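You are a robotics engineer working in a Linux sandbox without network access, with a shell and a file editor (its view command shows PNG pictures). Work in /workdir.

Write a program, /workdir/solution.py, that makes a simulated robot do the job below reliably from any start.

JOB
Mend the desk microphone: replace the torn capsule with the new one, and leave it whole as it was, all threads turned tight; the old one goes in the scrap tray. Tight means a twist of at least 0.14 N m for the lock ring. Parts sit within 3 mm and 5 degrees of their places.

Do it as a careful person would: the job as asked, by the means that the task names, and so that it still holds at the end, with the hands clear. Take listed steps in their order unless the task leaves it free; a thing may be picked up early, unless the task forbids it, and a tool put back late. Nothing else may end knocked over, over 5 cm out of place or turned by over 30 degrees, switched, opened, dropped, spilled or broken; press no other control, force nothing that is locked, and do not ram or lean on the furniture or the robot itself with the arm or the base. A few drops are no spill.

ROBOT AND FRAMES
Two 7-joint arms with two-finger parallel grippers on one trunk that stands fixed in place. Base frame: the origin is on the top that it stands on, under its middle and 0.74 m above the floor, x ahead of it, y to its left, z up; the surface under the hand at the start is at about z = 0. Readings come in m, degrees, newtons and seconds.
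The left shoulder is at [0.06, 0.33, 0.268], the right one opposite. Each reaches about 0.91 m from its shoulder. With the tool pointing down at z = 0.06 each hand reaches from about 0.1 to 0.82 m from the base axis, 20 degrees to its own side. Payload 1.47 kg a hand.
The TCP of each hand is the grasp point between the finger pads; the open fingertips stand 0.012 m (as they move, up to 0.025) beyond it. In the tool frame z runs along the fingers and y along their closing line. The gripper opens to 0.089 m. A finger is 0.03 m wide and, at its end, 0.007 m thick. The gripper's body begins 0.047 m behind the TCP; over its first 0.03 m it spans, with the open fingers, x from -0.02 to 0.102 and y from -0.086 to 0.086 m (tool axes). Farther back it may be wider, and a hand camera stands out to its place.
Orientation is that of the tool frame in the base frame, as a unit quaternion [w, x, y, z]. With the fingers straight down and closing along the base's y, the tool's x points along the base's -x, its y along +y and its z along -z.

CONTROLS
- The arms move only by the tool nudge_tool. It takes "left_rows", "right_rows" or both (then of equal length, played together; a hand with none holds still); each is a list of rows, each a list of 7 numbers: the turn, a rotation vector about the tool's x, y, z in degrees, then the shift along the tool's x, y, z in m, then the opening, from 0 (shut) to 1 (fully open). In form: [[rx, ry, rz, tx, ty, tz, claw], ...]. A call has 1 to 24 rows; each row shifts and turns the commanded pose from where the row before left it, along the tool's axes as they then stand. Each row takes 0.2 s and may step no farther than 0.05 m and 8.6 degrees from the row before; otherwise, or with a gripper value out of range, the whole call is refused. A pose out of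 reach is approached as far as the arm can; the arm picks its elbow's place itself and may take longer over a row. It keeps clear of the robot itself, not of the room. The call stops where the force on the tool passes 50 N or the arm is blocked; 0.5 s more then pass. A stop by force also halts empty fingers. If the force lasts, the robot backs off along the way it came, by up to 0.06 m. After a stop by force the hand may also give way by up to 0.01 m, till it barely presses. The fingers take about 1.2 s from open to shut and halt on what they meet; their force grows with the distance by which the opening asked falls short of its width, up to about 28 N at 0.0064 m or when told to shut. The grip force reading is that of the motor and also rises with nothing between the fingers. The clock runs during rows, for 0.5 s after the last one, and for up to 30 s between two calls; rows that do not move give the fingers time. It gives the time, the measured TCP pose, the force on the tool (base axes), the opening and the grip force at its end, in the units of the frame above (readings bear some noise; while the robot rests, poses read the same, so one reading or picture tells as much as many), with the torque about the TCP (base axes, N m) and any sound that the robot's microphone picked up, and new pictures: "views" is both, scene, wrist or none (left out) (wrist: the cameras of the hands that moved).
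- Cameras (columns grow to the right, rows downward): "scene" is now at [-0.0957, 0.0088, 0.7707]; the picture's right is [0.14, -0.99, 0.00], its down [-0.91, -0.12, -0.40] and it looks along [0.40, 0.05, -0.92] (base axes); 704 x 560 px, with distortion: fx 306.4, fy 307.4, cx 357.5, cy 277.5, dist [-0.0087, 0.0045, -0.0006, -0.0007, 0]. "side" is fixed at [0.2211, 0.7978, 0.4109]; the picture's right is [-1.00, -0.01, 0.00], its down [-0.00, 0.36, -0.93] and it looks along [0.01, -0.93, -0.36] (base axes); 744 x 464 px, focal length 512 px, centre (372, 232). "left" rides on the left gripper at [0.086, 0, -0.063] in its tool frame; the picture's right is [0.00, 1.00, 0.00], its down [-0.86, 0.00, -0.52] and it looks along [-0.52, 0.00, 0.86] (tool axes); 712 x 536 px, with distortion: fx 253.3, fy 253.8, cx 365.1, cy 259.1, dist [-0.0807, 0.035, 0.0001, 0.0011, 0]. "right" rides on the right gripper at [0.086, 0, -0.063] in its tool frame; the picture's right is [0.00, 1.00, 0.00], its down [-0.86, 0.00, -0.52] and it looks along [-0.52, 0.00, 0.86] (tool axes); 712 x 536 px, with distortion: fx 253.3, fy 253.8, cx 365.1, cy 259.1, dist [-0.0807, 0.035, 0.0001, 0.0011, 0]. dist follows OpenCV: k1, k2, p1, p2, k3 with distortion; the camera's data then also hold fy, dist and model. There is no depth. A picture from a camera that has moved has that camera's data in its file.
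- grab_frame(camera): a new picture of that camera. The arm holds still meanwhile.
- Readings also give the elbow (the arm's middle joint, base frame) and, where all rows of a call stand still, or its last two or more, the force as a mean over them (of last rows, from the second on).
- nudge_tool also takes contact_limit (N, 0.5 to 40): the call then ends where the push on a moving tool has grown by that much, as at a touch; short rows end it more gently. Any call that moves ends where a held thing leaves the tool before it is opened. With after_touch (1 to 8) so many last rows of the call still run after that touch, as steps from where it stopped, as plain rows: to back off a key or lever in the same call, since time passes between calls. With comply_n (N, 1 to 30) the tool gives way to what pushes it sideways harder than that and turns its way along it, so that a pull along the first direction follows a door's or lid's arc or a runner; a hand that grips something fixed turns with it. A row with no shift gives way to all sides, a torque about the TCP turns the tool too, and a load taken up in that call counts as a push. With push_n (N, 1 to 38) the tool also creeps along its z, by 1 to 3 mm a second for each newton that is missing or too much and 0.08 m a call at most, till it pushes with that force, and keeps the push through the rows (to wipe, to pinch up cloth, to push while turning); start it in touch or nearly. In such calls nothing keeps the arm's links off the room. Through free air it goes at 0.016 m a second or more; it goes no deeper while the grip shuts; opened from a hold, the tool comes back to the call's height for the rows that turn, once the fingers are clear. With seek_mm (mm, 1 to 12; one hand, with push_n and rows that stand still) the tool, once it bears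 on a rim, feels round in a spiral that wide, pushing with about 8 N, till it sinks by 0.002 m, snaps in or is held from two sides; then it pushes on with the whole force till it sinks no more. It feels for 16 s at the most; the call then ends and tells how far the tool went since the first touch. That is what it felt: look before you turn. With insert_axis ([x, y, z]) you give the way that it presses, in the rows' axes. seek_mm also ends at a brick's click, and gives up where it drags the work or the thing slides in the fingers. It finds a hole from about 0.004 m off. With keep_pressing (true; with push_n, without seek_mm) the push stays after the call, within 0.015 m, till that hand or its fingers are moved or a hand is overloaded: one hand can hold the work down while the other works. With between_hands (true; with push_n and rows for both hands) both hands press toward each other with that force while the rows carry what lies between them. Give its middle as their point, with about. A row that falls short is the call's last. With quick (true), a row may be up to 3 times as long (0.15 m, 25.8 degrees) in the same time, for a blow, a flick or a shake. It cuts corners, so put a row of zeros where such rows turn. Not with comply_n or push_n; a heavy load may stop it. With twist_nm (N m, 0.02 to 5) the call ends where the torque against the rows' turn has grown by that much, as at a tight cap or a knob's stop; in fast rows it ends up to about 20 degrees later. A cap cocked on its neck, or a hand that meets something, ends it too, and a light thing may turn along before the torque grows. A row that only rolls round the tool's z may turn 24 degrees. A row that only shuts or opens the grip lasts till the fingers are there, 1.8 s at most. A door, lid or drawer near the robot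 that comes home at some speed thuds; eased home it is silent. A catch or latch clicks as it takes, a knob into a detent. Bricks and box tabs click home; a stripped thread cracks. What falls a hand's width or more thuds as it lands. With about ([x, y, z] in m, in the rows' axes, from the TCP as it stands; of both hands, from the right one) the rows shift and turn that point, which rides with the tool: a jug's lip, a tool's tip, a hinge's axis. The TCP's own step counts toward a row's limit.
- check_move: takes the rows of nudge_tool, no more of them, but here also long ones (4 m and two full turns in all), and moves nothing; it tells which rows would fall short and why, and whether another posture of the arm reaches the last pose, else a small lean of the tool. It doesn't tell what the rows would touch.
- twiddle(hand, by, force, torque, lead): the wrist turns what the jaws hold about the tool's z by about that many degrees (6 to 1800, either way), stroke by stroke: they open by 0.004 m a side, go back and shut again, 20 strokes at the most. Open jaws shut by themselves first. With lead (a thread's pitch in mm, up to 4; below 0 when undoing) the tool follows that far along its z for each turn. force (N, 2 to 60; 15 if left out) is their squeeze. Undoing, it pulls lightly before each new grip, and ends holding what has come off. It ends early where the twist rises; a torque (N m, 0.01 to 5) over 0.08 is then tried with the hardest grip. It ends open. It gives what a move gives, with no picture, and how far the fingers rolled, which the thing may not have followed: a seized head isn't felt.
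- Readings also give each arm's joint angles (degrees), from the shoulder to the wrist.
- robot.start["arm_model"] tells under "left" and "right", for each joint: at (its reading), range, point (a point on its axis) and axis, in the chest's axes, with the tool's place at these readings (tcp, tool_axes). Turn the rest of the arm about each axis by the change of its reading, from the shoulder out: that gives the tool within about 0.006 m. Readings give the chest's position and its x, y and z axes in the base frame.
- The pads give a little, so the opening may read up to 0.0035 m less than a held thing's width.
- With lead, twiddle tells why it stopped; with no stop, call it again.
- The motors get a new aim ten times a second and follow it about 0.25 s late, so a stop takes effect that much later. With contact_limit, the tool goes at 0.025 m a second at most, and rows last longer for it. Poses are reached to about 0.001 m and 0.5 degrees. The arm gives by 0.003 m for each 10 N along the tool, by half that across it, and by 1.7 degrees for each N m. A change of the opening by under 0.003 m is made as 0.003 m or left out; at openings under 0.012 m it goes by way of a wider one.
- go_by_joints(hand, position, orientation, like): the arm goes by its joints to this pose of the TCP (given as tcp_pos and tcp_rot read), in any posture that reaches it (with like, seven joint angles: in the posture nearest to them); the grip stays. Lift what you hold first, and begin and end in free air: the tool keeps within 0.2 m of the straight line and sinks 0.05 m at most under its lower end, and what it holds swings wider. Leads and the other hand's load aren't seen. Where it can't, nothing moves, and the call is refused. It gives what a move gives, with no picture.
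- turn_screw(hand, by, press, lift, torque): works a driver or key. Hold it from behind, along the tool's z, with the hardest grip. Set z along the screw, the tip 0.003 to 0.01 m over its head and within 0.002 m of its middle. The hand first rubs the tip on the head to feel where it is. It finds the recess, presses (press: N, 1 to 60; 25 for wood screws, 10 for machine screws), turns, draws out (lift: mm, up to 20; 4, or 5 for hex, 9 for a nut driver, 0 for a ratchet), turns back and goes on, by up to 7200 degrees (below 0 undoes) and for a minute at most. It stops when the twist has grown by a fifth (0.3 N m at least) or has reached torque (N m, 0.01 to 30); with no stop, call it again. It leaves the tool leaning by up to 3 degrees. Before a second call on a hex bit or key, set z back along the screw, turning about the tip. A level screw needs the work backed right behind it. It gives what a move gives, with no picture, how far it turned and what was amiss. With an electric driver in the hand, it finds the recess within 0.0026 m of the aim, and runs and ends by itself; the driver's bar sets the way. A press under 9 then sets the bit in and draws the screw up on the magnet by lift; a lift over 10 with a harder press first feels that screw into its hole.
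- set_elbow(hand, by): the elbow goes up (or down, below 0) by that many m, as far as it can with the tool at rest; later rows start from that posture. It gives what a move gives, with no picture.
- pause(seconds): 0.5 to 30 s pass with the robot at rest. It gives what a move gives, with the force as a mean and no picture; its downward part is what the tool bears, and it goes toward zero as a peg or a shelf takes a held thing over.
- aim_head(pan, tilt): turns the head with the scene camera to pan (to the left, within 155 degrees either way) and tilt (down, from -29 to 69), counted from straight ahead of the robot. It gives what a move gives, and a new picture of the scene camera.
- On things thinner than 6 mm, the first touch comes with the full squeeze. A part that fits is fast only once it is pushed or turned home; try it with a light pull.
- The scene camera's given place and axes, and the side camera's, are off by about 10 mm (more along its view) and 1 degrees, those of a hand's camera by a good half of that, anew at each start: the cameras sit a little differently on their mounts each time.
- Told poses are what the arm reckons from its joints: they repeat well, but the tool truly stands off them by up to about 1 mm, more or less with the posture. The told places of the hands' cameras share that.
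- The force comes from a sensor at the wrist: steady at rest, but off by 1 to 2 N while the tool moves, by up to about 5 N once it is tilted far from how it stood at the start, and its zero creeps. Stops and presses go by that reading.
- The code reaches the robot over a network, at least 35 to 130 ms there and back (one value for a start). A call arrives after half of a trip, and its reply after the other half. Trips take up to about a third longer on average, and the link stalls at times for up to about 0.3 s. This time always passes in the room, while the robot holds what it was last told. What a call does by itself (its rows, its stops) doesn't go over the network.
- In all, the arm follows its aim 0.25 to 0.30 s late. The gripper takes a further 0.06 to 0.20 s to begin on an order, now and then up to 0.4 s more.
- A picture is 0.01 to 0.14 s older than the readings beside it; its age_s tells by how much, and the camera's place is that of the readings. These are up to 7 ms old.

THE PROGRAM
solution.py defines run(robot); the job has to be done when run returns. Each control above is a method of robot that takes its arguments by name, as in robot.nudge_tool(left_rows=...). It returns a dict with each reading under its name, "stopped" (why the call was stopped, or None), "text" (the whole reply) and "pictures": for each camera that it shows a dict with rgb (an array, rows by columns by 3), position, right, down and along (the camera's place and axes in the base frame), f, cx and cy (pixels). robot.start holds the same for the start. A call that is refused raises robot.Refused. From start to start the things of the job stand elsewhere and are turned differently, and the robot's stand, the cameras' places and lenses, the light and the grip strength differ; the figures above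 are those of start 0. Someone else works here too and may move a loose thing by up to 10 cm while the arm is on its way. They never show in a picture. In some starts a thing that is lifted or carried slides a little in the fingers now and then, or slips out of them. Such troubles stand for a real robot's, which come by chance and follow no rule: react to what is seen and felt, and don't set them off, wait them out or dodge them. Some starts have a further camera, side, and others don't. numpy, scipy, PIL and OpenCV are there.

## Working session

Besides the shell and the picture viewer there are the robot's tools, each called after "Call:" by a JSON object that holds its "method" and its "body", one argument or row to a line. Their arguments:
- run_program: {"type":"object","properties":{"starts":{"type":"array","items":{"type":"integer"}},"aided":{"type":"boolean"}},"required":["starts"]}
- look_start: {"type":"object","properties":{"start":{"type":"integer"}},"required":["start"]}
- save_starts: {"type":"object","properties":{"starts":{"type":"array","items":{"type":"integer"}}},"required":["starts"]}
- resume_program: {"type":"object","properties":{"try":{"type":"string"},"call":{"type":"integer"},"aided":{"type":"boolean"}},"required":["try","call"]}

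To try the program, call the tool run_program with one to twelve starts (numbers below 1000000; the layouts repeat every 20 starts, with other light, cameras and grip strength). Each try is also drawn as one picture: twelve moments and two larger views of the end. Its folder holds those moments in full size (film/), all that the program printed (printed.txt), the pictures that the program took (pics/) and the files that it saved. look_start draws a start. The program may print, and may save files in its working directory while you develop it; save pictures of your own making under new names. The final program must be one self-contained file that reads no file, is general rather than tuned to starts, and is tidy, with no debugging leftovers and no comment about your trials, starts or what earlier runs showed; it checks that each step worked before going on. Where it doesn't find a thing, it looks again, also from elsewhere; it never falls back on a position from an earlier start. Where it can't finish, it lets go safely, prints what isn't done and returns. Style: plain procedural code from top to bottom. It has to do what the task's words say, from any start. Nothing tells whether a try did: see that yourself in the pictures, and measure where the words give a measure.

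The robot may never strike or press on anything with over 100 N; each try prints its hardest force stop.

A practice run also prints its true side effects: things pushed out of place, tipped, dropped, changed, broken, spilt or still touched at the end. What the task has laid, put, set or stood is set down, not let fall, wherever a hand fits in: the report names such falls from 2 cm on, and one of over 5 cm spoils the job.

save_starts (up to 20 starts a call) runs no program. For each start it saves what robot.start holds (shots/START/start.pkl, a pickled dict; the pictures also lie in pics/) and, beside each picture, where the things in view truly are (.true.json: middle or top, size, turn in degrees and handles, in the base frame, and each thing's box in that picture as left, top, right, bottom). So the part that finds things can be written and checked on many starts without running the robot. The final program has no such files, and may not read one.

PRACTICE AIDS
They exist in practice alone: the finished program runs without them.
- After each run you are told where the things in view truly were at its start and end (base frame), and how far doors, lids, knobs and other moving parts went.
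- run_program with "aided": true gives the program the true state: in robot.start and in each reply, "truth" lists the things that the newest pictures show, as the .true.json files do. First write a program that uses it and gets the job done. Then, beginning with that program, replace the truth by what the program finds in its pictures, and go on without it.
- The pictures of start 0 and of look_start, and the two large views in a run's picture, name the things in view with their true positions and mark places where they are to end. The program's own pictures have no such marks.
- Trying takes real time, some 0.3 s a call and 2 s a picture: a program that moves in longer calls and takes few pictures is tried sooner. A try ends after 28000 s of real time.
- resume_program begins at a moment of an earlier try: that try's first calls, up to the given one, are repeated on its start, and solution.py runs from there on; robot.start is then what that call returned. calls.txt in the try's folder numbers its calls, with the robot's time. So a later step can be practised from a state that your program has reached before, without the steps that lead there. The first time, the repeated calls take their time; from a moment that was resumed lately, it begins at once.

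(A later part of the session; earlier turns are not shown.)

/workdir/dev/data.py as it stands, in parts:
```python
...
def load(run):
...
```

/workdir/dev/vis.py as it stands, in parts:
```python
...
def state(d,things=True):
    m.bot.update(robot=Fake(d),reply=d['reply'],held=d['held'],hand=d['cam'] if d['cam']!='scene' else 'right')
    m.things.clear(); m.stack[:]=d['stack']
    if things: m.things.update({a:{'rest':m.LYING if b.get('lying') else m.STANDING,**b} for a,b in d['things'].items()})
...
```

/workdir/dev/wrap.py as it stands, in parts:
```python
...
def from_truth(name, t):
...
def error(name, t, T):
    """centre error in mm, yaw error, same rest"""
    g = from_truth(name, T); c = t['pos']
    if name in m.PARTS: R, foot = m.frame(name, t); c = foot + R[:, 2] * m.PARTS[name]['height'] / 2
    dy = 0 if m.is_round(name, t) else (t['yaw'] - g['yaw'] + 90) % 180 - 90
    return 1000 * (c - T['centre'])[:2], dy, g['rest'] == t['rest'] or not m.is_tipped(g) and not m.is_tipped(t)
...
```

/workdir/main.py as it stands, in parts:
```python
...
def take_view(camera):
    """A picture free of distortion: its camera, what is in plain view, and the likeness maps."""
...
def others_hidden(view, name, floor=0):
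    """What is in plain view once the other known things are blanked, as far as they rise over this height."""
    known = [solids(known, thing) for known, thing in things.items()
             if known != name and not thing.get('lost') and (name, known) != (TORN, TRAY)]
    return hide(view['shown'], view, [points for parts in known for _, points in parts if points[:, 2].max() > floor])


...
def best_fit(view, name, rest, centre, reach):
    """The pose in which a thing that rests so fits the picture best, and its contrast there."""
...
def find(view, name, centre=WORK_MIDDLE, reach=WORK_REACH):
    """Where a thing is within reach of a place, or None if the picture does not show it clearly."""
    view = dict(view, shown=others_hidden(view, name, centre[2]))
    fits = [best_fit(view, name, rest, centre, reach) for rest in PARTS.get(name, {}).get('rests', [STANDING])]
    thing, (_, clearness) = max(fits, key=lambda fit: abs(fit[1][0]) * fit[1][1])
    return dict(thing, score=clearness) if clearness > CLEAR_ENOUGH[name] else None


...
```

```bash
cd /workdir && sed -n 900,1340p main.py
```

```text
    if has_moved(before, thing):
        raise Trouble('the %s is not where it was' % name)
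    p, R, width = grip(name, thing, *way)
    if lean or np.linalg.norm((p - pose()[0])[:2]) > 0.02:
        travel(p + 0.07 * UP, R)
    move(p + min(0.03, top_of(name, thing)) * UP, R)
    if move(p, R, contact_limit=4) and pose()[0][2] > p[2] + 0.005:
        raise lost(name, 'the fingers met something over the %s' % name)
    if close_on(width):
        raise lost(name, 'the fingers did not close on the %s' % name)
    foot, (tip, spin) = frame(name, thing)[1], thing['rest']
    if purpose == 'stand up':
        note_held(name, foot, width, LYING if tip > 90 else STANDING, lean + min(tip, 90), spin)
    else:
        note_held(name, foot, width, thing['rest'], lean, -way[0])
    del things[name]
    move(p + 0.05 * UP)


def as_put_down(held, p, R):
    return thing_at(at_height(p + R @ held['anchor'], 0), yaw_of(R) + held['twist'], held['rest'])


def put_down(p, R):
    """Lower the held part until it bears at about this pose, let go and draw the hand up."""
    held = bot['held']
    travel(p + 0.06 * UP, R)
    move(p + 0.02 * UP, R)
    for limit in (2, 4):
        if move(p - 0.012 * UP, R, step=0.01, contact_limit=limit) and pose()[0][2] < p[2] + 0.003:
            break
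    bot['held'] = None
    things[held['name']] = as_put_down(held, p, R)
    jaws(held['width'] + 0.024)
    rise(PARTS[held['name']]['height'] + 0.065)


def set_aside(taker, purpose):
    """Put the held part on a bare place of the table from which the hand named can go on with it."""
    hand, held = bot['hand'], bot['held']

    def rate(target):
        rating = rate_grip(hand, held['name'], *target, held['width'])
        if rating < 0.004:
            return -1
        return min(rating, best_way(taker, held['name'], as_put_down(held, *target), purpose)[1])

    turned = ((spot, tool(yaw, held['lean'])) for spot in bare_spots(hand, at_height(pose()[0], 0))[:80]
              for yaw in yaws_for(hand, spot, 50)[:5])
    target = easiest(((spot - R @ held['anchor'], R) for spot, R in turned), rate)
    if target is None:
        raise Trouble('no room for the %s' % held['name'])
    put_down(*target)


def set_aside_for_fitting():
    if bot['held']['rest'] == STANDING:
        set_aside(bot['fitter'], 'fit')
    else:
        set_aside(bot['hand'], 'stand up')


def make_ready(name):
    """See to it that a part stands where the fitting hand can take it from above."""
    for _ in range(4):
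        if best_way(bot['fitter'], name, things[name], 'fit')[1] > 0.006:
            return
        plans = [(hand, purpose) for purpose in ('stand up', 'shift') for hand in (bot['hand'], other(bot['hand']))]
        plan = easiest(plans, lambda plan: best_way(plan[0], name, things[name], plan[1])[1], enough=0.01)
        if plan is None:
            break
        use(plan[0])
        take_from_table(name, plan[1])
        set_aside_for_fitting()
        look_at(name)
    raise Trouble('the %s cannot be brought to the hand' % name)


# ---------------------------------------------------------------- work on the microphone

def rate_at_microphone(hand, name, yaw):
    p = at_height(things[MIC]['pos'], PARTS[name]['seat'] + PARTS[name]['hold'])
    return rate_grip(hand, MIC, p, tool(yaw), upright_width(name))


def free_turn(hand):
    """The first and the last yaw of the longest stroke that a hand can make around the microphone."""
    middle = yaws_for(hand, things[MIC]['pos'])[0]
    best = run = []
    for yaw in middle + np.arange(-150, 151, 10):
        run = run + [yaw] if rate_at_microphone(hand, RING, yaw) > 0.001 else []
        best = max(best, run, key=len)
    return (best[0], best[-1]) if best else (middle, middle)


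def choose_fitter():
    """Use the hand with the most room around the microphone; the right one if that has enough."""
    def room(hand):
        stroke = np.ptp(free_turn(hand))
        return min(stroke, 200), hand == 'right' if stroke else SIDE[hand] * things[MIC]['pos'][1] > 0

    for _ in range(2):
        bot['fitter'] = max(SIDE, key=room)
        use(bot['fitter'])
        if room(bot['fitter'])[0] >= 25:
            return
    raise Trouble('no hand has room to work on the microphone')


def hover_over_microphone(name):
    """Bring the hand over the microphone, turned as this part needs it, and measure the microphone anew."""
    hand, before = bot['hand'], things[MIC]
    low, high = free_turn(hand)
    yaw = (low + high) / 2
    if name in CAPSULES and before['yaw'] is not None:
        yaws = sorted((before['yaw'], before['yaw'] + 180), key=lambda option: -np.cos(np.radians(option - yaw)))
        yaw = easiest(yaws, lambda option: rate_at_microphone(hand, name, option))
    if yaw is None or low == high:
        raise Trouble('the %s hand has no room at the microphone' % hand)
    travel(at_height(before['pos'], HOVER), tool(yaw))
    measure(MIC)
    if has_moved(before, things[MIC]):
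        things[MIC]['yaw'] = None
        raise Trouble('the microphone is not where it was')
    if name in CAPSULES:
        move(at_height(things[MIC]['pos'], CLOSE), tool(yaw))
        measure_blade()
        turn = (things[MIC]['yaw'] - yaw + 90) % 180 - 90
        if abs(turn) > 15:
            return hover_over_microphone(name)
        yaw += turn
    return tool(yaw)


def reach_for(name):
    """Bring the open fingers around a part that is on the microphone."""
    part = PARTS[name]
    jaws(wide_enough(part['width']))
    R = hover_over_microphone(name)
    p = at_height(things[MIC]['pos'], part['seat'] + part['hold'])
    move(at_height(p, CLOSE), R)
    if move(p, R, contact_limit=4) and pose()[0][2] > p[2] + 0.012:
        raise Trouble('the fingers met something over the %s' % name)


def close_on_microphone(name):
    difference = close_on(upright_width(name))
    if difference < 0:
        stack.remove(name)
        things[name] = thing_at(things[MIC]['pos'])
        raise lost(name, 'the %s is not on the microphone' % name)
    if difference > 0:
        raise Trouble('the fingers did not close on the %s' % name)


def ring_holds():
    """Draw the gripped ring up by 4 mm. If its thread holds, the arm gives instead, at about 9 N."""
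    before = reading('contact_force')[2]
    nudge([[0, 0, 0, 0, 0, -0.002]] * 2 + [[0] * 6] * 2)
    if before - reading('contact_force')[2] < 4.5:
        return False
    nudge([[0, 0, 0, 0, 0, 0.004]])
    return True


def turn_ring(degrees, **options):
    """Turn the gripped ring along its thread. That draws the hand round the true axis, which is noted."""
    before = pose()[0]
    stopped = roll(degrees, PITCH, **options)
    things[MIC]['pos'] = at_height((before + pose()[0]) / 2, 0)
    return stopped


def grip_ring(yaw):
    """Open the fingers, turn the hand to this yaw around the ring, and grip it again."""
    jaws(wide_enough(PARTS[RING]['width']))
    middle = yaws_for(bot['hand'], things[MIC]['pos'])[0]
    now = middle + (yaw_of(pose()[1]) - middle + 180) % 360 - 180
    if abs(now - yaw) > 1:
        roll(now - yaw)
    move(at_height(things[MIC]['pos'], PARTS[RING]['seat'] + PARTS[RING]['hold'] + THREAD_LENGTH / 2), tool(yaw))
    close_on_microphone(RING)


def unscrew():
    """Undo the ring stroke by stroke. The strokes are cut so that it comes free in the middle of one."""
    low, high = free_turn(bot['hand'])
    whole = 360 * THREAD_LENGTH / PITCH
    count = np.ceil(whole / (high - low) - 0.5) + 0.5
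    for stroke in range(int(count) + 3):
        grip_ring(low)
        if stroke == 0 and not ring_holds():
            return
        turn_ring(-whole / count)
        if not ring_holds():
            return
    raise Trouble('the lock ring does not come off')


def pull_capsule():
    """Pull with less than the microphone weighs. The grip has brought the blade in line with the hand."""
    things[MIC]['yaw'] = yaw_of(pose()[1])
    if nudge([[0, 0, 0, 0, 0, -0.001]] * 20, contact_limit=21):
        raise Trouble('the capsule does not come off')


def take_off(name):
    """Take a part off the microphone and lift it clear."""
    reach_for(name)
    if name == RING:
        unscrew()
    else:
        close_on_microphone(name)
    if name in CAPSULES:
        pull_capsule()
    note_held(name, pose()[0] - PARTS[name]['hold'] * UP, upright_width(name))
    stack.remove(name)
    if move(at_height(pose()[0], HOVER), contact_limit=10):
        raise Trouble('the %s is caught on the microphone' % name)


def feel_way_in(seated):
    """While the TCP is over this height, feel round for the way down, for as long as that gains depth."""
    for _ in range(4):
        height = pose()[0][2]
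        if height < seated + 0.002:
            return
        stay(3, push_n=7, seek_mm=4)
        if pose()[0][2] > height - 0.0015:
            stay(4, push_n=1, comply_n=1)
            return


def press_home():
    """Push the capsule onto its blade, harder each time, until it snaps in; then try it with a pull."""
    for force in (12, 20, 28, 34, 38):
        if bot['snapped']:
            break
        stay(12, push_n=force, comply_n=2)
    stay(8, push_n=1, comply_n=1)
    if not nudge([[0, 0, 0, 0, 0, -0.0005]] * 10, contact_limit=2.5):
        raise Trouble('the new capsule has not gone home')


def put_on(name):
    """Lower the held part onto its seat and let go. It may hang a little lower in the fingers than it was taken."""
    R = hover_over_microphone(name)
    seat = PARTS[name]['seat'] + {RING: THREAD_LENGTH, NEW: 0.002}.get(name, 0)
    p = at_height(things[MIC]['pos'], seat) - R @ bot['held']['anchor']
    bot['snapped'] = False
    move(at_height(p, pose()[0][2] - 0.005), R)
    move(p - 0.008 * UP, R, contact_limit=2)
    feel_way_in(p[2])
    if pose()[0][2] > p[2] + (0.004 if name == NEW else 0.012):
        raise Trouble('the %s does not go onto its seat' % name)
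    if name == NEW:
        press_home()
    bot['held'] = None
    stack.append(name)
    jaws(wide_enough(PARTS[name]['width']))


def is_seated(name):
    """Feel with the shut fingertips whether the part's top is at its proper height."""
    top = PARTS[name]['seat'] + PARTS[name]['height'] + fingertip(0)
    move(at_height(things[MIC]['pos'], top + 0.02))
    jaws(0)
    move(at_height(things[MIC]['pos'], top - 0.006), step=0.003, contact_limit=2)
    return abs(pose()[0][2] - top) < 0.0025


def tighten():
    """Run the ring down its thread, then draw it up in small steps until the twist is right."""
    low, high = free_turn(bot['hand'])
    caught = False
    for _ in range(int(720 * THREAD_LENGTH / PITCH / (high - low)) + 1):
        grip_ring(high)
        if turn_ring(high - low, step=12, twist_nm=0.12):
            break
        caught = caught or ring_holds()
        if not caught:
            feel_way_in(0)
    grip_ring(high)
    for _ in range(20):
        roll(2)
        if reading('wrist_torque')[2] >= TIGHT:
            jaws(wide_enough(PARTS[RING]['width']))
            return
    raise Trouble('the lock ring does not get tight')


# ---------------------------------------------------------------- the steps of the job

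def prepare(name):
    choose_fitter()
    make_ready(name)


def remove(name):
    if name in stack:
        choose_fitter()
        take_off(name)
    if bot['held'] and name != TORN:
        set_aside_for_fitting()


def tray_pose(hand, anchor, lean=0):
    """The easiest pose that sets a held part on the tray's floor, as it stood if possible."""
    pos = at_height(things[TRAY]['pos'], TRAY_FLOOR)
    poses = ((pos - tool(yaw, lean + more) @ anchor, tool(yaw, lean + more))
             for more in (0, -20, 20, -35, 35) for yaw in yaws_for(hand, pos))
    return easiest(poses, lambda option: ease(hand, *option, 0.12, but=TRAY, opening=0.04), enough=0.012)


def in_tray(name):
    if name not in things:
        return False
    return bool((np.abs(tool(things[TRAY]['yaw']).T @ (things[name]['pos'] - things[TRAY]['pos']))[:2]
                 < TRAY_SIZE[:2] / 2).all())


def scrap(name):
    """Carry a part to the tray, by way of the table if only the other hand gets there, and see it lie inside."""
    if name in stack:
        remove(name)
    if in_tray(name):
        return
    if not bot['held']:
        takers = [hand for hand in SIDE if tray_pose(hand, [0, 0, PARTS[name]['hold']])]
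        taker = easiest(takers + list(SIDE), lambda hand: best_way(hand, name, things[name], 'shift')[1], 0.004)
        use(taker or bot['hand'])
        take_from_table(name, 'shift')
    hand, held = bot['hand'], bot['held']
    for _ in range(2):
        before = things[TRAY]
        if tray_pose(hand, held['anchor'], held['lean']):
            look_at(TRAY)
        if not has_moved(before, things[TRAY]):
            break
    target = tray_pose(hand, held['anchor'], held['lean'])
    if target is None:
        set_aside(other(hand), 'shift')
        raise Trouble('the tray is out of reach of the %s hand' % hand)
    put_down(*target)
    look_at(TRAY)
    measure(name)
    if not in_tray(name):
        raise Trouble('the %s is not in the tray' % name)


def fit(name):
    """Put a part on the microphone and make sure that it sits as it should."""
    if name == NEW and name in stack:
        take_off(name)
        set_aside_for_fitting()
    if name not in stack:
        make_ready(name)
        choose_fitter()
        take_from_table(name, 'fit')
        put_on(name)
    elif name == RING:
        reach_for(name)
    else:
        hover_over_microphone(name)
    if name == RING:
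        tighten()
    elif not is_seated(name):
        take_off(name)
        raise Trouble('the %s did not sit right' % name)
    rise(HOVER)


STEPS = [(survey, None, 'find the things on the table'),
         (prepare, NEW, 'stand the new capsule up'),
         (remove, RING, 'unscrew the lock ring'),
         (remove, GRILLE, 'take off the grille'),
         (remove, SCREEN, 'take off the pop screen'),
         (remove, TORN, 'pull off the torn capsule'),
         (scrap, TORN, 'put the torn capsule in the scrap tray'),
         (fit, NEW, 'fit the new capsule'),
         (fit, SCREEN, 'put the pop screen back'),
         (fit, GRILLE, 'put the grille back'),
         (fit, RING, 'screw the lock ring tight')]


def draw_back():
    """Lift the hand clear, and put down what it holds."""
    if not bot['held']:
        jaws(float(reading('opening')) + 0.02)
    with suppress(Trouble):
        rise(HOVER)
    if bot['held']:
        set_aside(bot['hand'], 'shift')


def attempt(step, name, words):
    """Do a step; after a trouble, draw back, search for what is lost and try again."""
    for tries in range(7):
        try:
            if tries:
                draw_back()
            if tries > 1:
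                raise_arm(bot['hand'])
            for missing in [missing for missing, thing in things.items() if thing.get('lost')]:
                search(missing)
            step(name)
            return True
        except Trouble as trouble:
            print('Could not %s yet: %s.' % (words, trouble))
    return False


def begin(robot):
    """Read the arms' geometry and take both hands up, out of the head camera's view."""
    start = robot.start
    bot.update(robot=robot, reply=start, arms={}, mounts={}, claw=dict.fromkeys(SIDE, 1.0), working=None, held=None,
               snapped=False, failed=[])
    things.clear()
    stack[:] = [TORN, SCREEN, GRILLE, RING]
    for hand in SIDE:
        arm = bot['arms'][hand] = {key: np.array(value, float) for key, value in start['arm_model'][hand].items()}
        arm['point'] += start['chest position']
        arm['tcp'] += start['chest position']
    for hand in sorted(SIDE, key=lambda hand: -SIDE[hand] * start[hand + '_tcp_pos'][1]):
        bot['hand'] = hand
        rise(0.42)
        swing(READY)


def run(robot):
    begin(robot)
    for number, (step, name, words) in enumerate(STEPS):
        if not attempt(step, name, words):
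            print('Not done: %s.' % '; '.join(words for _, _, words in STEPS[number:]))
            break
    else:
        print('The microphone is mended.')
    attempt(lambda _: (draw_back(), raise_arm(bot['hand'])), None, 'take the hand clear')
```

```bash
cd /workdir && cat dev/wrap.py dev/data.py dev/vis.py dev/c.sh dev/mock.py
```

```text
"""Development wrapper: logs calls, and can replace main's vision by the truth."""
import contextlib, sys, pickle, os, traceback, time, numpy as np
sys.path.insert(0, '/workdir')
import main as m
np.set_printoptions(precision=4, suppress=True, linewidth=200)
SAVE = True
DROPS = 0
LINES = 6
CARRIES = [(m.NEW, 'prepare'), (m.RING, 'remove'), (m.GRILLE, 'remove'), (m.SCREEN, 'remove'), (m.TORN, 'scrap'), (m.NEW, 'fit'), (m.SCREEN, 'fit'), (m.GRILLE, 'fit'), (m.RING, 'fit')]
class Proxy:
    def __init__(s, robot):
        s.robot = robot; s.start = robot.start; s.Refused = robot.Refused; s.n = 0; s.truth = {}; s.tag = ''
        s.rng = np.random.default_rng(int(1e4 * abs(sum(robot.start['left_tcp_pos']) + sum(robot.start['pictures']['scene']['position']))) if robot.start.get('pictures', {}).get('scene') else 0)
        s.plan = [CARRIES[i] for i in s.rng.choice(len(CARRIES), DROPS, replace=False)]
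    def drop(s, name, k, fr):
        held = m.bot.get('held')
        if not held or not any(n == held['name'] and st in fr for n, st in s.plan): return None
        h = m.bot['hand']; p, R = m.pose(); part = s.rng.uniform(.1, .9)
        if name == 'go_by_joints':
            q0 = m.reading('joint angles'); q = q0 + part * (np.array(k['like']) - q0); p1, R1 = m.chain(h, q)[2:]; x, y, z, w = m.Rotation.from_matrix(R1).as_quat()
            s.robot.go_by_joints(hand=h, position=p1.tolist(), orientation=[w, x, y, z], like=q.tolist())
            v = np.array(k['position']) - p1; v = R1.T @ v / np.linalg.norm(v) * s.rng.uniform(0, .02); s.n += 1
        elif name == 'nudge_tool' and s.rng.random() < .15 and len(k[h + '_rows']) > 1 and any(k[h + '_rows'][0][3:6]) and not k.get('push_n'):
            rows = k[h + '_rows']; s.robot.nudge_tool(**{**k, h + '_rows': rows[:max(1, int(part * len(rows)))]}); v = np.zeros(3); s.n += 1
        else: return None
        s.plan = [(n, st) for n, st in s.plan if not (n == held['name'] and st in fr)]
        c = (held['width'] + .012) / .089
        r = s.robot.nudge_tool(**{h + '_rows': [[0, 0, 0, *map(float, v), c]] * 3 + [[0] * 6 + [c]] * 2 + [[0] * 7]})
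        print('DROPPED', held['name'], 'in', '>'.join(fr[1:3] + fr[-2:]), 'at', np.round(r[h + '_tcp_pos'], 2), [l for l in r['text'].split('\n') if 'heard' in l])
        return dict(r, stopped='the held thing left the tool')
    def __getattr__(s, name):
        def f(**k):
            fr = [x.name for x in traceback.extract_stack()[:-1] if x.filename.endswith('main.py') and x.name not in ('act', 'nudge', 'run', 'stay')]
            try:
                r = s.drop(name, k, fr) or getattr(s.robot, name)(**k)
            except s.robot.Refused as e:
                s.n += 1; print(s.n, 'REFUSED', name, '>'.join(fr), str(e)[:200], 'from', m.reading('joint angles'), 'to', np.round(k.get('like', 0), 1)); raise
            s.n += 1
            h = k.get('hand') or ('left' if 'left_rows' in k else 'right' if 'right_rows' in k else m.bot['hand'])
            o = {a: b for a, b in k.items() if a not in ('left_rows', 'right_rows', 'hand', 'position', 'orientation', 'like')}
            if h + '_tcp_pos' in r:
                snd = [l for l in r['text'].split('\n') if 'heard' in l]
                w, x, y, z = r[h + '_tcp_rot']; R = m.Rotation.from_quat([x, y, z, w]).as_matrix()
                print(f"{s.n} [{r['clock']:.0f}] {h[0]} {'>'.join(fr[-4:])} {' '.join(f'{a}={b}' for a, b in o.items())} p={np.array(r[h+'_tcp_pos'])} y={m.yaw_of(R):.0f} F={r[h+'_contact_force']} Tz={r[h+'_wrist_torque'][2]} op={r[h+'_opening']}",
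                      ('STOP ' + r['stopped'].split('): ')[-1][:60]) if r['stopped'] else '', *snd, 'SHORT' if 'short' in r['text'] else '')
            if 'truth' in r and r.get('pictures'):
                s.truth = {t['name']: {'centre': t.get('top'), 'tilt': 0, 'foot_top_z': 0, **t} for t in r['truth']}
            if SAVE and r.get('pictures'):
                for cam, pic in r['pictures'].items():
                    meta = dict(cam=cam, call=s.n, where=fr, truth=r.get('truth'), stack=list(m.stack), held=m.bot['held'], things={a: dict(b) for a, b in m.things.items()},
                                reply={a: b for a, b in {**m.bot['reply'], **r}.items() if a not in ('pictures', 'truth')}, pic={a: b for a, b in pic.items() if a != 'rgb'}, tag=s.tag, mounts=dict(m.bot['mounts']), fitter=m.bot.get('fitter'))
                    pickle.dump(meta, open(f'meta_{s.n + 1:03d}_{cam}.pkl', 'wb'))
            return r
        return f

def from_truth(name, t):
    c = m.at_height(t['centre'], 0)
    if name == m.LEAFLET:
        return m.thing_at(c - m.heading(t['yaw'] + 90) * t['size'][1] / 2, t['yaw'])
    if name in (m.MIC, m.TRAY):
        return m.thing_at(c, t['yaw'])
    if 45 < t['tilt'] < 135:
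        edge = name in m.CAPSULES and (t['rest'] == m.ON_EDGE if 'rest' in t else abs(t['tilt'] - 80) < 2.5 and t['centre'][2] > .011)
        u = t.get('u', t['yaw'] - 90 * (not edge))
        return m.thing_at(c + (m.PARTS[name]['waist'] - m.PARTS[name]['height'] / 2) * m.heading(u), u, m.ON_EDGE if edge else m.LYING)
    return m.thing_at(c, t['yaw'], m.UPSIDE_DOWN if t['tilt'] > 90 else m.STANDING)
def show(name):
    t = m.bot['robot'].truth.get(name)
    print('    TRUTH', name, t and (t['centre'], 'yaw', t['yaw'], 'tilt', t['tilt'], t['foot_top_z']))
def t_survey(_):
    m.act('aim_head', pan=0, tilt=66)
    T = m.bot['robot'].truth
    import layouts
    L = min((layouts.truth(i) for i in range(20)), key=lambda L: np.linalg.norm(np.array(L[m.MIC]['centre']) - T[m.MIC]['centre']))
    T = {**L, **T}
    for hand in m.SIDE: m.raise_arm(hand)
    for n in (m.MIC, m.TRAY, m.LEAFLET, m.NEW):
        show(n); m.things[n] = from_truth(n, T[n])
    m.things[m.MIC]['yaw'] = None
def t_measure(name):
    m.bot['robot'].tag = name
    m.bot['robot'].grab_frame(camera=m.bot['hand']); show(name)
    if m.bot['held']:
        t = m.bot['robot'].truth.get(m.bot['held']['name']); p, R = m.pose()
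        if t: print('    HELD', t['name'], 'centre in tool', 1000 * R.T @ (t['centre'] - p), 'tilt', t['tilt'], 'yaw-hand', round(t['yaw'] - m.yaw_of(R)))
    if name not in m.bot['robot'].truth:
        raise m.lost(name, 'not seen')
    new = from_truth(name, m.bot['robot'].truth[name])
    if name == m.MIC or name in (m.RING, m.GRILLE, m.SCREEN) and not m.is_tipped(new): new['yaw'] = m.things[name]['yaw']
    elif name in m.CAPSULES and not m.is_tipped(new): new['yaw'] += 180 * round((m.things[name]['yaw'] - new['yaw']) / 180)
    m.things[name] = new
def t_measure_blade():
    m.bot['robot'].tag = 'blade'
    m.bot['robot'].grab_frame(camera=m.bot['hand']); show(m.MIC)
    m.things[m.MIC]['yaw'] = m.bot['robot'].truth[m.MIC]['yaw'] + (np.random.choice([-5, 5]) if m.TORN in m.stack else 0)
def t_search(name):
    m.bot['robot'].tag = 'search ' + name
    m.bot['robot'].grab_frame(camera=m.bot['hand']); show(name)
    for h in (m.bot['hand'], m.other(m.bot['hand'])): m.raise_arm(h)
    m.bot['working'] = None
    m.bot['robot'].grab_frame(camera='scene'); show(name)
    t = m.bot['robot'].truth.get(name)
    if name in m.stack: m.stack.remove(name)
    if name in m.PARTS and (t is None or t['foot_top_z'][0] > 0.05): m.stack.append(name); del m.things[name]
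    else: m.things[name] = from_truth(name, t)
    m.use(m.bot['fitter'])
def t_calibrate():
    hand = m.bot['hand']; m.bot['mounts'][hand] = 0
    middle = m.yaws_for(hand, m.things[m.MIC]['pos'])[0]
    for turn, height in ((-120, .3), (-120, m.HOVER), (0, m.HOVER), (0, .3), (120, .3), (120, m.HOVER)):
        m.fly_over(m.things[m.MIC]['pos'], height, [middle + turn + d for d in (0, -25, 25, -50, 50)]); t_measure(m.MIC)
def pull_capsule():
    m.things[m.MIC]['yaw'] = m.yaw_of(m.pose()[1])
    for limit in (7, 11, 15, 18, 21):
        if not m.nudge([[0, 0, 0, 0, 0, -0.001]] * 16, contact_limit=limit): print('PULL below', limit); return
    raise m.Trouble('the capsule does not come off')
WORD = {m.STANDING: '', m.LYING: 'lying', m.ON_EDGE: 'on edge', m.UPSIDE_DOWN: 'upside down'}
def error(name, t, T):
    """centre error in mm, yaw error, same rest"""
    g = from_truth(name, T); c = t['pos']
    if name in m.PARTS: R, foot = m.frame(name, t); c = foot + R[:, 2] * m.PARTS[name]['height'] / 2
    dy = 0 if m.is_round(name, t) else (t['yaw'] - g['yaw'] + 90) % 180 - 90
    return 1000 * (c - T['centre'])[:2], dy, g['rest'] == t['rest'] or not m.is_tipped(g) and not m.is_tipped(t)
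def seen(name, t):
    T = m.bot['robot'].truth.get(name)
    if t is None or T is None or name == m.LEAFLET:
        print('    SEEN' if t else 'UNSEEN', name, t and (t['pos'], round(float(t['yaw'])), WORD[t['rest']], round(float(t.get('score', 0)), 2)), 'truth', T and (T['centre'], T['tilt'])); return
    e, dy, same = error(name, t, T)
    bad = not same or abs(dy) > 12 or np.linalg.norm(e) > (5 if m.bot['hand'] in m.bot['mounts'] and m.bot['working'] else 50)
    print('MISSEEN' if bad else '    SEEN', name, 'err %.1f %.1f yaw %.1f' % (*e, dy), WORD[t['rest']], 'score %.2f' % t.get('score', 0), 'truth', T['centre'], 'tilt', T['tilt'])
    if m.bot['held']:
        t = m.bot['robot'].truth.get(m.bot['held']['name']); p, R = m.pose()
        if t: print('    HELD', t['name'], 'centre in tool', (1000 * R.T @ (t['centre'] - p)).round(1), 'tilt', t['tilt'], 'yaw-hand', round(t['yaw'] - m.yaw_of(R)))
def watch():
    find, blade = m.find, m.measure_blade
    def w_find(view, name, *a):
        t = find(view, name, *a); seen(name, t); return t
    def w_blade():
        before = m.things[m.MIC]['yaw']; blade(); T = m.bot['robot'].truth.get(m.MIC)
        if T: print('    SEEN blade err %.1f' % ((m.things[m.MIC]['yaw'] - T['yaw'] + 90) % 180 - 90), 'before', before and round((before - T['yaw'] + 90) % 180 - 90, 1))
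    m.find, m.measure_blade = w_find, w_blade
def aided(*names):
    for n in names: setattr(m, n, globals()['t_' + n])
    m.STEPS[0] = (m.survey, *m.STEPS[0][1:])
def run(robot, log='log.txt'):
    t0 = time.process_time()
    P = Proxy(robot); out = sys.stdout
    with open(log, 'w', buffering=1) as f, contextlib.redirect_stdout(f):
        try:
            m.run(P)
        except Exception:
            traceback.print_exc(file=sys.stdout)
        print('END calls', P.n, 'clock %.0f' % m.bot['reply']['clock'], 'cpu %.0f' % (time.process_time() - t0))
    L = [l.rstrip()[:150] for l in open(log) if l.strip() and not l[0].isdigit() and not l.startswith(('    TRUTH', '    HELD', '    SEEN', 'PULL'))]
    print('\n'.join(L[-LINES:]))
def restore(robot, run, call):
    """Set main's state as it was at the last picture before this call of an earlier try."""
    import glob
    f = max((f for f in glob.glob(f'/workdir/runs/{run}/meta_*.pkl') if int(f.split('_')[-2]) <= call + 1), key=lambda f: int(f.split('_')[-2]))
    d = pickle.load(open(f, 'rb')); start = pickle.load(open('/workdir/shots/0/start.pkl', 'rb')); P = Proxy(robot); P.n = call
    m.bot.update(robot=P, reply=robot.start, arms={}, mounts=dict(d.get('mounts', {})), claw=dict.fromkeys(m.SIDE, 1.0), working=d['cam'], hand=d['cam'], fitter=d.get('fitter', d['cam']), held=d['held'], snapped=False, failed=[])
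    m.things.clear(); m.things.update(d['things']); m.stack[:] = d['stack']
    for hand in m.SIDE:
        arm = m.bot['arms'][hand] = {key: np.array(value, float) for key, value in start['arm_model'][hand].items()}
        arm['point'] += start['chest position']; arm['tcp'] += start['chest position']
        m.bot['claw'][hand] = robot.start[hand + '_opening'] / .089 if robot.start[hand + '_grip_force'] < 8 else 0
    return P
import glob, pickle, cv2, os, numpy as np
def load(run):
    metas = sorted(glob.glob(f'{run}/meta_*.pkl'), key=lambda f: int(f.split('_')[-2]))
    pics = [f for f in sorted(glob.glob(f'{run}/pics/*.png'), key=lambda f: int(os.path.basename(f).split('_')[0])) if not os.path.basename(f).startswith('000')]
    out = []
    for a, b in zip(metas, pics):
        d = pickle.load(open(a, 'rb')); assert d['cam'] in b, (a, b)
        d['file'] = b; d['pic']['rgb'] = cv2.imread(b)[:, :, ::-1].copy()
        d['T'] = {t['name']: {'centre': t.get('top'), 'tilt': 0, **t} for t in d['truth'] or []}
        out.append(d)
    return out
"""Offline harness: replay saved pictures through main's vision."""
import sys,glob,pickle,time; sys.path.insert(0,'/workdir/dev'); import data,layouts,wrap,numpy as np,cv2; m=layouts.m
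class Fake:
    def __init__(s,d): s.d=d
    def grab_frame(s,camera): return {'pictures':{camera:s.d['pic']}}
_L={}
def layout(run):
    i=int(run.split('start')[-1])%20
    if i not in _L: _L[i]=layouts.truth(i)
    return _L[i]
layouts.setup(0); m.bot.update(mounts={},failed=[])
def state(d,things=True):
    m.bot.update(robot=Fake(d),reply=d['reply'],held=d['held'],hand=d['cam'] if d['cam']!='scene' else 'right')
    m.things.clear(); m.stack[:]=d['stack']
    if things: m.things.update({a:{'rest':m.LYING if b.get('lying') else m.STANDING,**b} for a,b in d['things'].items()})
def draw(d,view,items,look=None,z=4,size=110):
    p=d['pic']; K=np.array([[p['f'],0,p['cx']],[0,p['fy'],p['cy']],[0,0,1]])
    im=cv2.undistort(p['rgb'],K,np.array(p['dist']))
    if look: im=cv2.cvtColor((255*view[look]).astype(np.uint8),cv2.COLOR_GRAY2RGB)
    im=(im*(.6+.4*view['shown'][...,None])).astype(np.uint8)
    o=np.zeros(2,int)
    if size:
        c=m.project(view,np.vstack([p for _,p in m.solids(*items[0])][-1]).mean(0)); o=np.clip((c-size/2).astype(int),0,np.array(im.shape[1::-1])-size); im=im[o[1]:o[1]+size,o[0]:o[0]+size]
    im=cv2.resize(im,None,fx=z,fy=z,interpolation=cv2.INTER_CUBIC)
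    for n,t in items:
        for look,pts in m.solids(n,t): cv2.polylines(im,[((m.outline(view,pts)-o+.5)*z-.5).round().astype(np.int32)],True,(0,255,255) if look else (255,0,255),1)
    return im
def sheet(ims,cols,f='/workdir/my/a.png'):
    h=max(i.shape[0] for i in ims); w=max(i.shape[1] for i in ims); W=np.zeros((h*((len(ims)+cols-1)//cols),w*cols,3),np.uint8)
    for k,i in enumerate(ims): W[k//cols*h:k//cols*h+i.shape[0],k%cols*w:k%cols*w+i.shape[1]]=i
    cv2.imwrite(f,W[:,:,::-1])
sed -E 's/ +/ /g; s/the force on the tool changed by as much as was asked; the c/force/; s/hover_over_microphone/hom/; s/take_from_table/tft/; s/attempt>//; s/set_aside_for_fitting/saff/; s/><genexpr>//; s/ Tz=-?0\.0[01]?\b//; s/ F=\[-?0\.[0-9], -?0\.[0-9], -?0\.[0-9]\]//' | cut -c1-${1:-170}
"""Kinematic mock of the robot, to test the planning logic offline."""
import sys, pickle, io, contextlib, numpy as np
sys.path.insert(0, '/workdir'); sys.path.insert(0, '/workdir/dev')
import main as m, layouts, wrap
from scipy.spatial.transform import Rotation as Rot
class Mock:
    class Refused(Exception): pass
    def __init__(s, i):
        s.start = pickle.load(open(f'/workdir/shots/{i % 20}/start.pkl', 'rb')); s.T = layouts.truth(i % 20)
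        if m.TRAY not in s.T: s.T[m.TRAY] = dict(name=m.TRAY, centre=[.225, .23, .013], yaw=-90, tilt=0, size=[.12, .09, .025], foot_top_z=[0, .025])
        s.q = {h: np.array(s.start[h + '_joint angles']) for h in m.SIDE}; s.op = {h: .089 for h in m.SIDE}
        s.mic = m.at_height(s.T[m.MIC]['centre'], 0); s.clock = 0; s.held = None; s.angle = 1080; s.fast = False; s.tz = 0; s.fz = 0; s.heard = ''
        Z = lambda a: Rot.from_euler('z', a, degrees=True).as_matrix()
        s.obj = {n: [s.mic + [0, 0, m.PARTS[n]['seat']], Z(s.T[m.MIC]['yaw'])] for n in (m.RING, m.GRILLE, m.SCREEN, m.TORN)}
        R = Z(s.T[m.NEW]['yaw']) @ Rot.from_euler('x', 90, degrees=True).as_matrix()
        s.obj[m.NEW] = [np.array(s.T[m.NEW]['centre']) - .019 * R[:, 2], R]
    def pose(s, h): return m.chain(h, s.q[h])[2:]
    def reply(s, stopped=None, pics=False):
        r = dict(stopped=stopped, text=s.heard, clock=s.clock); s.heard = ''
        for h in m.SIDE:
            p, R = s.pose(h); x, y, z, w = Rot.from_matrix(R).as_quat()
            r.update({h + '_tcp_pos': p, h + '_tcp_rot': [w, x, y, z], h + '_contact_force': [0, 0, s.fz], h + '_wrist_torque': [0, 0, s.tz], h + '_opening': s.op[h], h + '_joint angles': s.q[h]})
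        if pics:
            r['pictures'] = {'x': {}}; T = [s.T[n] for n in (m.MIC, m.TRAY, m.LEAFLET)]
            for n, (f, R) in s.obj.items():
                T.append(dict(name=n, centre=f + R[:, 2] * m.PARTS[n]['height'] / 2, yaw=m.bearing(R[:, 0]), tilt=np.degrees(np.arccos(np.clip(R[2, 2], -1, 1))), foot_top_z=[f[2], 0]))
            r['truth'] = T
        return r
    def carry(s, h):
        if s.held:
            n, f, R0 = s.held; p, R = s.pose(h); s.obj[n] = [p + R @ f, R @ R0]
    def go_by_joints(s, hand, position, orientation, like):
        s.clock += 2; s.q[hand] = np.array(like); s.carry(hand); return s.reply()
    def pause(s, seconds): return s.reply()
    def grab_frame(s, camera): return s.reply(pics=True)
    def aim_head(s, pan, tilt): return s.reply(pics=True)
    def nudge_tool(s, left_rows=None, right_rows=None, contact_limit=None, twist_nm=None, push_n=None, **k):
        h = 'left' if left_rows else 'right'; s.clock += .6
        for row in left_rows or right_rows:
            if np.linalg.norm(row[3:6]) > .05 or np.linalg.norm(row[:3]) > (24 if not any(row[:2]) else 8.6): raise s.Refused('long row')
            s.clock += max(.2, np.linalg.norm(row[3:6]) / .025 if contact_limit else 0)
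            p, R = s.pose(h)
            if row[6] == 0 and not s.held and s.op[h] > 0:
                s.clock += 1; s.op[h] = 0
                c = [(np.linalg.norm(f + R0[:, 2] * m.PARTS[n]['height'] / 2 - p - .012 * R[:, 2]), n) for n, (f, R0) in s.obj.items()]
                c = [(-m.PARTS[n]['width'], n) for d, n in c if d < .03]
                if c:
                    n = min(c)[1]; f, R0 = s.obj[n]; s.held = (n, R.T @ (f - p), R.T @ R0)
                    s.op[h] = .012 if n in (m.NEW, m.TORN) and abs(R0[:, 1] @ R[:, 1]) > .7 else m.PARTS[n]['height'] if abs(R0[:, 2] @ R[:, 1]) > .7 else m.PARTS[n]['width']
            elif row[6] > 0:
                s.held = None; s.op[h] = row[6] * .089; s.tz = 0
            n = s.held and s.held[0]; on = n and np.linalg.norm((s.obj[n][0] - s.mic)[:2]) < .01 and s.obj[n][0][2] < .102
            if on and n == m.NEW and push_n and push_n > 20: s.fast = True; s.heard = 'heard: snap'
            if on and n == m.RING:
                s.angle = max(0, s.angle + row[2]); s.tz = max(0, (s.angle - 1050) * .008)
                if twist_nm and s.tz > twist_nm: s.angle = 1060; return s.reply('twist')
            if on and contact_limit and row[5] < 0 and (n == m.RING and s.angle > 0 or n == m.NEW and s.fast): return s.reply('force')
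            if on and n == m.RING and s.angle > 0 and (row[5] < -.0015 or row[5] > .003) and not contact_limit: s.fz = -9 * (row[5] < 0); continue
            p1 = p + R @ row[3:6]; R1 = R @ Rot.from_rotvec(row[:3], degrees=True).as_matrix(); stop = None
            if n and contact_limit and p1[2] < p[2]:
                f, R0 = s.obj[n]; low = f[2] - (m.PARTS[n]['width'] / 2 if n not in (m.NEW, m.TORN) else .006) * (abs(R0[2, 2]) < .5)
                floor = m.PARTS[n]['seat'] + (.003 if n == m.RING else 0) if np.linalg.norm((f - s.mic)[:2]) < .01 else 0
                if low + p1[2] - p[2] < floor: p1[2] = p[2] + floor - low; stop = 'force'
            if not n and contact_limit and s.op[h] == 0:
                top = max(f[2] + m.PARTS[k]['height'] for k, (f, _) in s.obj.items()) + m.fingertip(0)
                if p1[2] < top: p1[2] = top; stop = 'force'
            q = m.posture(h, p1, R1, s.q[h])
            if q is None: print('MOCK out of reach', p1, s.q[h]); return s.reply('blocked')
            for _ in range(2):
                pts, ax, pn, Rn = m.chain(h, q); e = np.r_[p1 - pn, .2 * Rot.from_matrix(R1 @ Rn.T).as_rotvec()]
                J = np.vstack([np.cross(ax, pn - pts).T, .2 * ax.T]); q = q + np.degrees(J.T @ np.linalg.solve(J @ J.T + 1e-6 * np.eye(6), e))
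            s.q[h] = q; s.carry(h)
            if stop: return s.reply(stop)
        return s.reply()
if __name__ == '__main__':
    wrap.SAVE = False; wrap.aided('survey', 'measure', 'search', 'calibrate', 'measure_blade')
    for i in map(int, sys.argv[1:]):
        print(i, end=' '); wrap.run(Mock(i), f'/tmp/mock{i}.txt')
```

```bash
cd /workdir && ls runs | awk -F_ '{print $1}' | sort | uniq -c | tail -15; ls runs | tail -5; nproc; cat /tmp/odd.py; ls /tmp/*.py
```

```text
      1 020
      1 021
      1 025
      3 026
      1 027
     10 028
     10 029
      4 030
     12 031
      1 032
      1 033
      1 034
      2 035
     12 036
     12 037
037_start79
037_start86
037_start88
037_start92
037_start99
2
import sys,glob; sys.path.insert(0,'dev'); from vis import *
def crop(d,c,size=.11,px=190):
    p=d['pic']; v=np.array([p['right'],p['down'],p['along']])@(np.array(c)-p['position'])
    if v[2]<.05 or abs(v[0]/v[2])>1.1 or not -.85<v[1]/v[2]<.45: return None
    K=np.array([[p['f'],0,p['cx']],[0,p['fy'],p['cy']],[0,0,1]]); u=cv2.projectPoints(v[None],np.zeros(3),np.zeros(3),K,np.array(p['dist']))[0][0,0]
    n=int(size*p['f']/v[2]); return cv2.resize(cv2.getRectSubPix(p['rgb'],(n,n),tuple(map(float,u))),(px,px),interpolation=cv2.INTER_CUBIC)
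if __name__=='__main__':
  ims=[]
  for r in sorted(glob.glob('runs/036_*')):
    seen={}
    for d in data.load(r):
        if d['cam']=='scene': continue
        for n,t in d['T'].items():
            if n not in m.PARTS or (d['held'] and d['held']['name']==n) or t['centre'][2]>.06: continue
            if t['tilt']<10 or (n in m.CAPSULES and t['centre'][2]<.009): continue
            im=crop(d,t['centre'])
            if im is None: continue
            dist=np.linalg.norm(np.array(t['centre'])-d['pic']['position'])
            cv2.putText(im,f"{r[-2:]} t{t['tilt']:.0f} z{1000*t['centre'][2]:.0f}",(2,14),0,.5,(0,255,255),1)
            seen.setdefault((n,t['tilt']//20),[]).append((dist,im))
    for k,L in seen.items():
        L.sort(key=lambda a:a[0]); ims+=[L[0][1],L[len(L)//2][1]][:len(L)]
  print(len(ims)); sheet(ims,7)
/tmp/b.py
/tmp/bias.py
/tmp/c.py
/tmp/c2.py
/tmp/c3.py
/tmp/c4.py
/tmp/cmp.py
/tmp/cmp2.py
/tmp/col.py
/tmp/faces.py
/tmp/g.py
/tmp/l.py
/tmp/o.py
/tmp/odd.py
/tmp/p.py
/tmp/s.py
/tmp/t.py
```

```bash
cd /workdir && cat > dev/reg.py <<'EOF'
"""Offline regression of find() on saved hand pictures. usage: reg.py NAME every RUN..."""
import sys,glob; sys.path.insert(0,'/workdir/dev'); from vis import *
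from multiprocessing import Pool
def cases(run,name,every=1):
    out=[];k=0
    for d in data.load(run):
        if d['cam']=='scene' or d['cam'] not in d.get('mounts',{}): continue
        t=d['T'].get(name)
        if not t or (d['held'] and d['held']['name']==name) or t['centre'][2]>.06: continue
        p=np.array(d['reply'][d['cam']+'_tcp_pos'])
        if np.linalg.norm((p-t['centre'])[:2])>.08: continue
        k+=1
        if t['tilt']>10 and not (name in m.CAPSULES and t['centre'][2]<.009) or k%every==0: out.append(d)
    return out
def setup(d,name):
    state(d); m.bot['mounts']=d['mounts']; t=d['T'][name]
    m.things[name]=wrap.from_truth(name,t); m.things[name]['pos']=m.things[name]['pos']+np.r_[np.random.uniform(-.01,.01,2),0]
    return m.take_view(d['cam'])
def one(a):
    run,name,every=a; L=[]
    for d in cases(run,name,every):
        view=setup(d,name); T=d['T'][name]
        v=dict(view,shown=m.others_hidden(view,name,0))
        fits=[m.best_fit(v,name,rest,m.things[name]['pos'],.12) for rest in m.PARTS[name]['rests']]
        z=d['reply'][d['cam']+'_tcp_pos'][2]
        L.append(dict(run=run[5:],file=d['file'],z=z,T=T,fits=fits,errs=[wrap.error(name,f[0],T) for f in fits],true=wrap.from_truth(name,T)['rest']))
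    return L
def collect(name,every,runs):
    runs=[r for p in runs for r in sorted(glob.glob(f'runs/{p}*'))]
    with Pool(2) as P: return [x for L in P.map(one,[(r,name,every) for r in runs],1) for x in L]
if __name__=='__main__':
    name=getattr(m,sys.argv[1]); R=collect(name,int(sys.argv[2]),sys.argv[3:]); pickle.dump(R,open(f'/tmp/reg_{sys.argv[1]}.pkl','wb'))
    for x in R:
        print(x['run'][:3]+x['run'][-3:],x['file'].split('/')[-1][:3],'z%.2f'%x['z'],'t%3.0f'%x['T']['tilt'],' | '.join('%5.1f %.2f e%4.1f y%3.0f'%(f[1][0],f[1][1],np.linalg.norm(e[0]),e[1]) for f,e in zip(x['fits'],x['errs'])))
EOF
time python3 dev/reg.py GRILLE 3 030 031 036 037
```

```text
036t57 120 z0.30 t 92  21.6 0.14 e14.4 y  0 |  29.0 0.16 e 0.8 y  3
036t57 123 z0.21 t 92  27.4 0.13 e16.2 y  0 |  38.4 0.16 e 3.5 y  3
036t57 138 z0.30 t 92  16.3 0.09 e 2.6 y  0 |  27.7 0.15 e 1.1 y  5
036t67 296 z0.11 t 92  31.0 0.08 e14.5 y  0 |  68.3 0.18 e 2.7 y -5
036t67 303 z0.30 t 92  16.0 0.09 e12.4 y  0 |  20.8 0.10 e19.0 y 86
036t67 306 z0.30 t 92  16.4 0.09 e17.2 y  0 |  27.2 0.14 e 0.7 y -5
036t67 309 z0.30 t 92  14.2 0.07 e23.5 y  0 |  29.5 0.14 e13.0 y -2
037t74 228 z0.13 t  0  86.6 0.24 e 2.2 y  0 |  66.4 0.19 e 5.2 y-42
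real	0m12.129s
user	0m20.414s
sys	0m1.137s
```

```bash
cd /workdir && python3 - <<'EOF'
import sys; sys.path.insert(0,'dev'); import data
D=data.load('runs/037_start74')
for d in D[20:30]:
    print(d['file'][-14:], d['where'][-3:], d['T'].get('mesh grille'))
EOF
```

```text
/179_right.png ['take_from_table', 'measure', 'take_view'] {'centre': [0.259, 0.211, 0.033], 'tilt': 0, 'name': 'mesh grille', 'size': [0.049, 0.049, 0.066], 'yaw': -120.0, 'foot_top_z': [0.0, 0.066]}
/188_right.png ['hover_over_microphone', 'measure', 'take_view'] {'centre': [0.259, 0.211, 0.033], 'tilt': 0, 'name': 'mesh grille', 'size': [0.049, 0.049, 0.066], 'yaw': -120.0, 'foot_top_z': [0.0, 0.066]}
/190_right.png ['hover_over_microphone', 'measure_blade', 'take_view'] {'centre': [0.259, 0.211, 0.033], 'tilt': 0, 'name': 'mesh grille', 'size': [0.049, 0.049, 0.066], 'yaw': -120.0, 'foot_top_z': [0.0, 0.066]}
/207_right.png ['take_from_table', 'measure', 'take_view'] {'centre': [0.259, 0.211, 0.033], 'tilt': 0, 'name': 'mesh grille', 'size': [0.049, 0.049, 0.066], 'yaw': -120.0, 'foot_top_z': [0.0, 0.066]}
/215_right.png ['hover_over_microphone', 'measure', 'take_view'] {'centre': [0.259, 0.211, 0.033], 'tilt': 0, 'name': 'mesh grille', 'size': [0.049, 0.049, 0.066], 'yaw': -120.0, 'foot_top_z': [0.0, 0.066]}
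/228_right.png ['take_from_table', 'measure', 'take_view'] {'centre': [0.259, 0.211, 0.033], 'tilt': 0, 'name': 'mesh grille', 'size': [0.049, 0.049, 0.066], 'yaw': -120.0, 'foot_top_z': [0.0, 0.066]}
/236_right.png ['hover_over_microphone', 'measure', 'take_view'] {'centre': [0.143, 0.113, 0.204], 'tilt': 0, 'name': 'mesh grille', 'size': [0.049, 0.049, 0.066], 'yaw': -49.0, 'foot_top_z': [0.17, 0.237]}
/249_right.png ['take_from_table', 'measure', 'take_view'] {'centre': [0.143, 0.117, 0.119], 'tilt': 0, 'name': 'mesh grille', 'size': [0.049, 0.049, 0.066], 'yaw': -49.0, 'foot_top_z': [0.086, 0.152]}
/258_right.png ['views_of_the_table', 'views_from_the_hand', 'take_view'] {'centre': [0.143, 0.117, 0.119], 'tilt': 0, 'name': 'mesh grille', 'size': [0.049, 0.049, 0.066], 'yaw': -49.0, 'foot_top_z': [0.086, 0.152]}
/260_right.png ['look_at', 'measure', 'take_view'] {'centre': [0.143, 0.117, 0.119], 'tilt': 0, 'name': 'mesh grille', 'size': [0.049, 0.049, 0.066], 'yaw': -49.0, 'foot_top_z': [0.086, 0.152]}
```

```bash
cd /workdir && time python3 dev/reg.py GRILLE 1 030 031 036 037
```

```text
036t57 120 z0.30 t 92  21.6 0.14 e14.5 y  0 |  29.1 0.16 e 0.8 y  3
036t57 123 z0.21 t 92  27.4 0.13 e16.2 y  0 |  39.2 0.17 e14.8 y  3
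036t57 138 z0.30 t 92  16.4 0.09 e22.5 y  0 |  27.7 0.15 e 1.1 y  4
036t59 362 z0.13 t  0  77.2 0.21 e 3.0 y  0 |  65.6 0.19 e 7.6 y-59
036t61 324 z0.13 t  0  95.1 0.26 e 1.4 y  0 |  63.1 0.19 e11.2 y  1
036t63 286 z0.13 t  0  79.3 0.22 e 2.3 y  0 |  64.2 0.19 e 4.6 y 27
036t64 272 z0.13 t  0  71.6 0.21 e 4.8 y  0 |  70.8 0.22 e 3.5 y 46
036t67 296 z0.11 t 92  31.1 0.08 e14.5 y  0 |  68.2 0.18 e 2.7 y -5
036t67 303 z0.30 t 92  14.7 0.09 e131.1 y  0 |  20.8 0.10 e19.1 y 85
036t67 306 z0.30 t 92  16.5 0.09 e16.9 y  0 |  27.1 0.14 e 0.6 y -5
036t67 309 z0.30 t 92  14.2 0.07 e23.4 y  0 |  29.4 0.14 e13.1 y -2
037119 230 z0.13 t  0  80.5 0.24 e 2.1 y  0 |  74.2 0.23 e 6.7 y-59
037t70 233 z0.13 t  0  75.4 0.21 e 2.5 y  0 |  74.5 0.21 e 5.7 y 56
037t71 269 z0.13 t  0  84.7 0.24 e 2.8 y  0 |  72.1 0.21 e 5.3 y-34
037t74 174 z0.22 t  0  33.6 0.18 e 2.5 y  0 |  29.1 0.14 e 6.6 y 61
037t74 175 z0.22 t  0  33.2 0.18 e 2.2 y  0 |  28.4 0.14 e 7.0 y 60
037t74 228 z0.13 t  0  89.7 0.24 e 3.5 y  0 |  63.1 0.18 e 4.9 y-53
037t77 236 z0.13 t  0  73.3 0.20 e 3.0 y  0 |  57.9 0.17 e16.0 y-56
037t78 236 z0.13 t  0  64.4 0.19 e 1.1 y  0 |  53.1 0.17 e 8.1 y-86
037t79 237 z0.13 t  0  61.2 0.17 e 1.2 y  0 |  59.0 0.18 e 7.8 y-75
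037t86 238 z0.13 t  0  80.6 0.24 e 2.6 y  0 |  58.3 0.18 e 7.9 y-56
037t92 327 z0.13 t  0  80.6 0.22 e 3.3 y  0 |  65.7 0.19 e 4.9 y 42
037t99 248 z0.13 t  0  80.8 0.21 e 3.6 y  0 |  78.4 0.21 e 7.6 y-58
real	0m14.235s
user	0m26.388s
sys	0m0.936s
```

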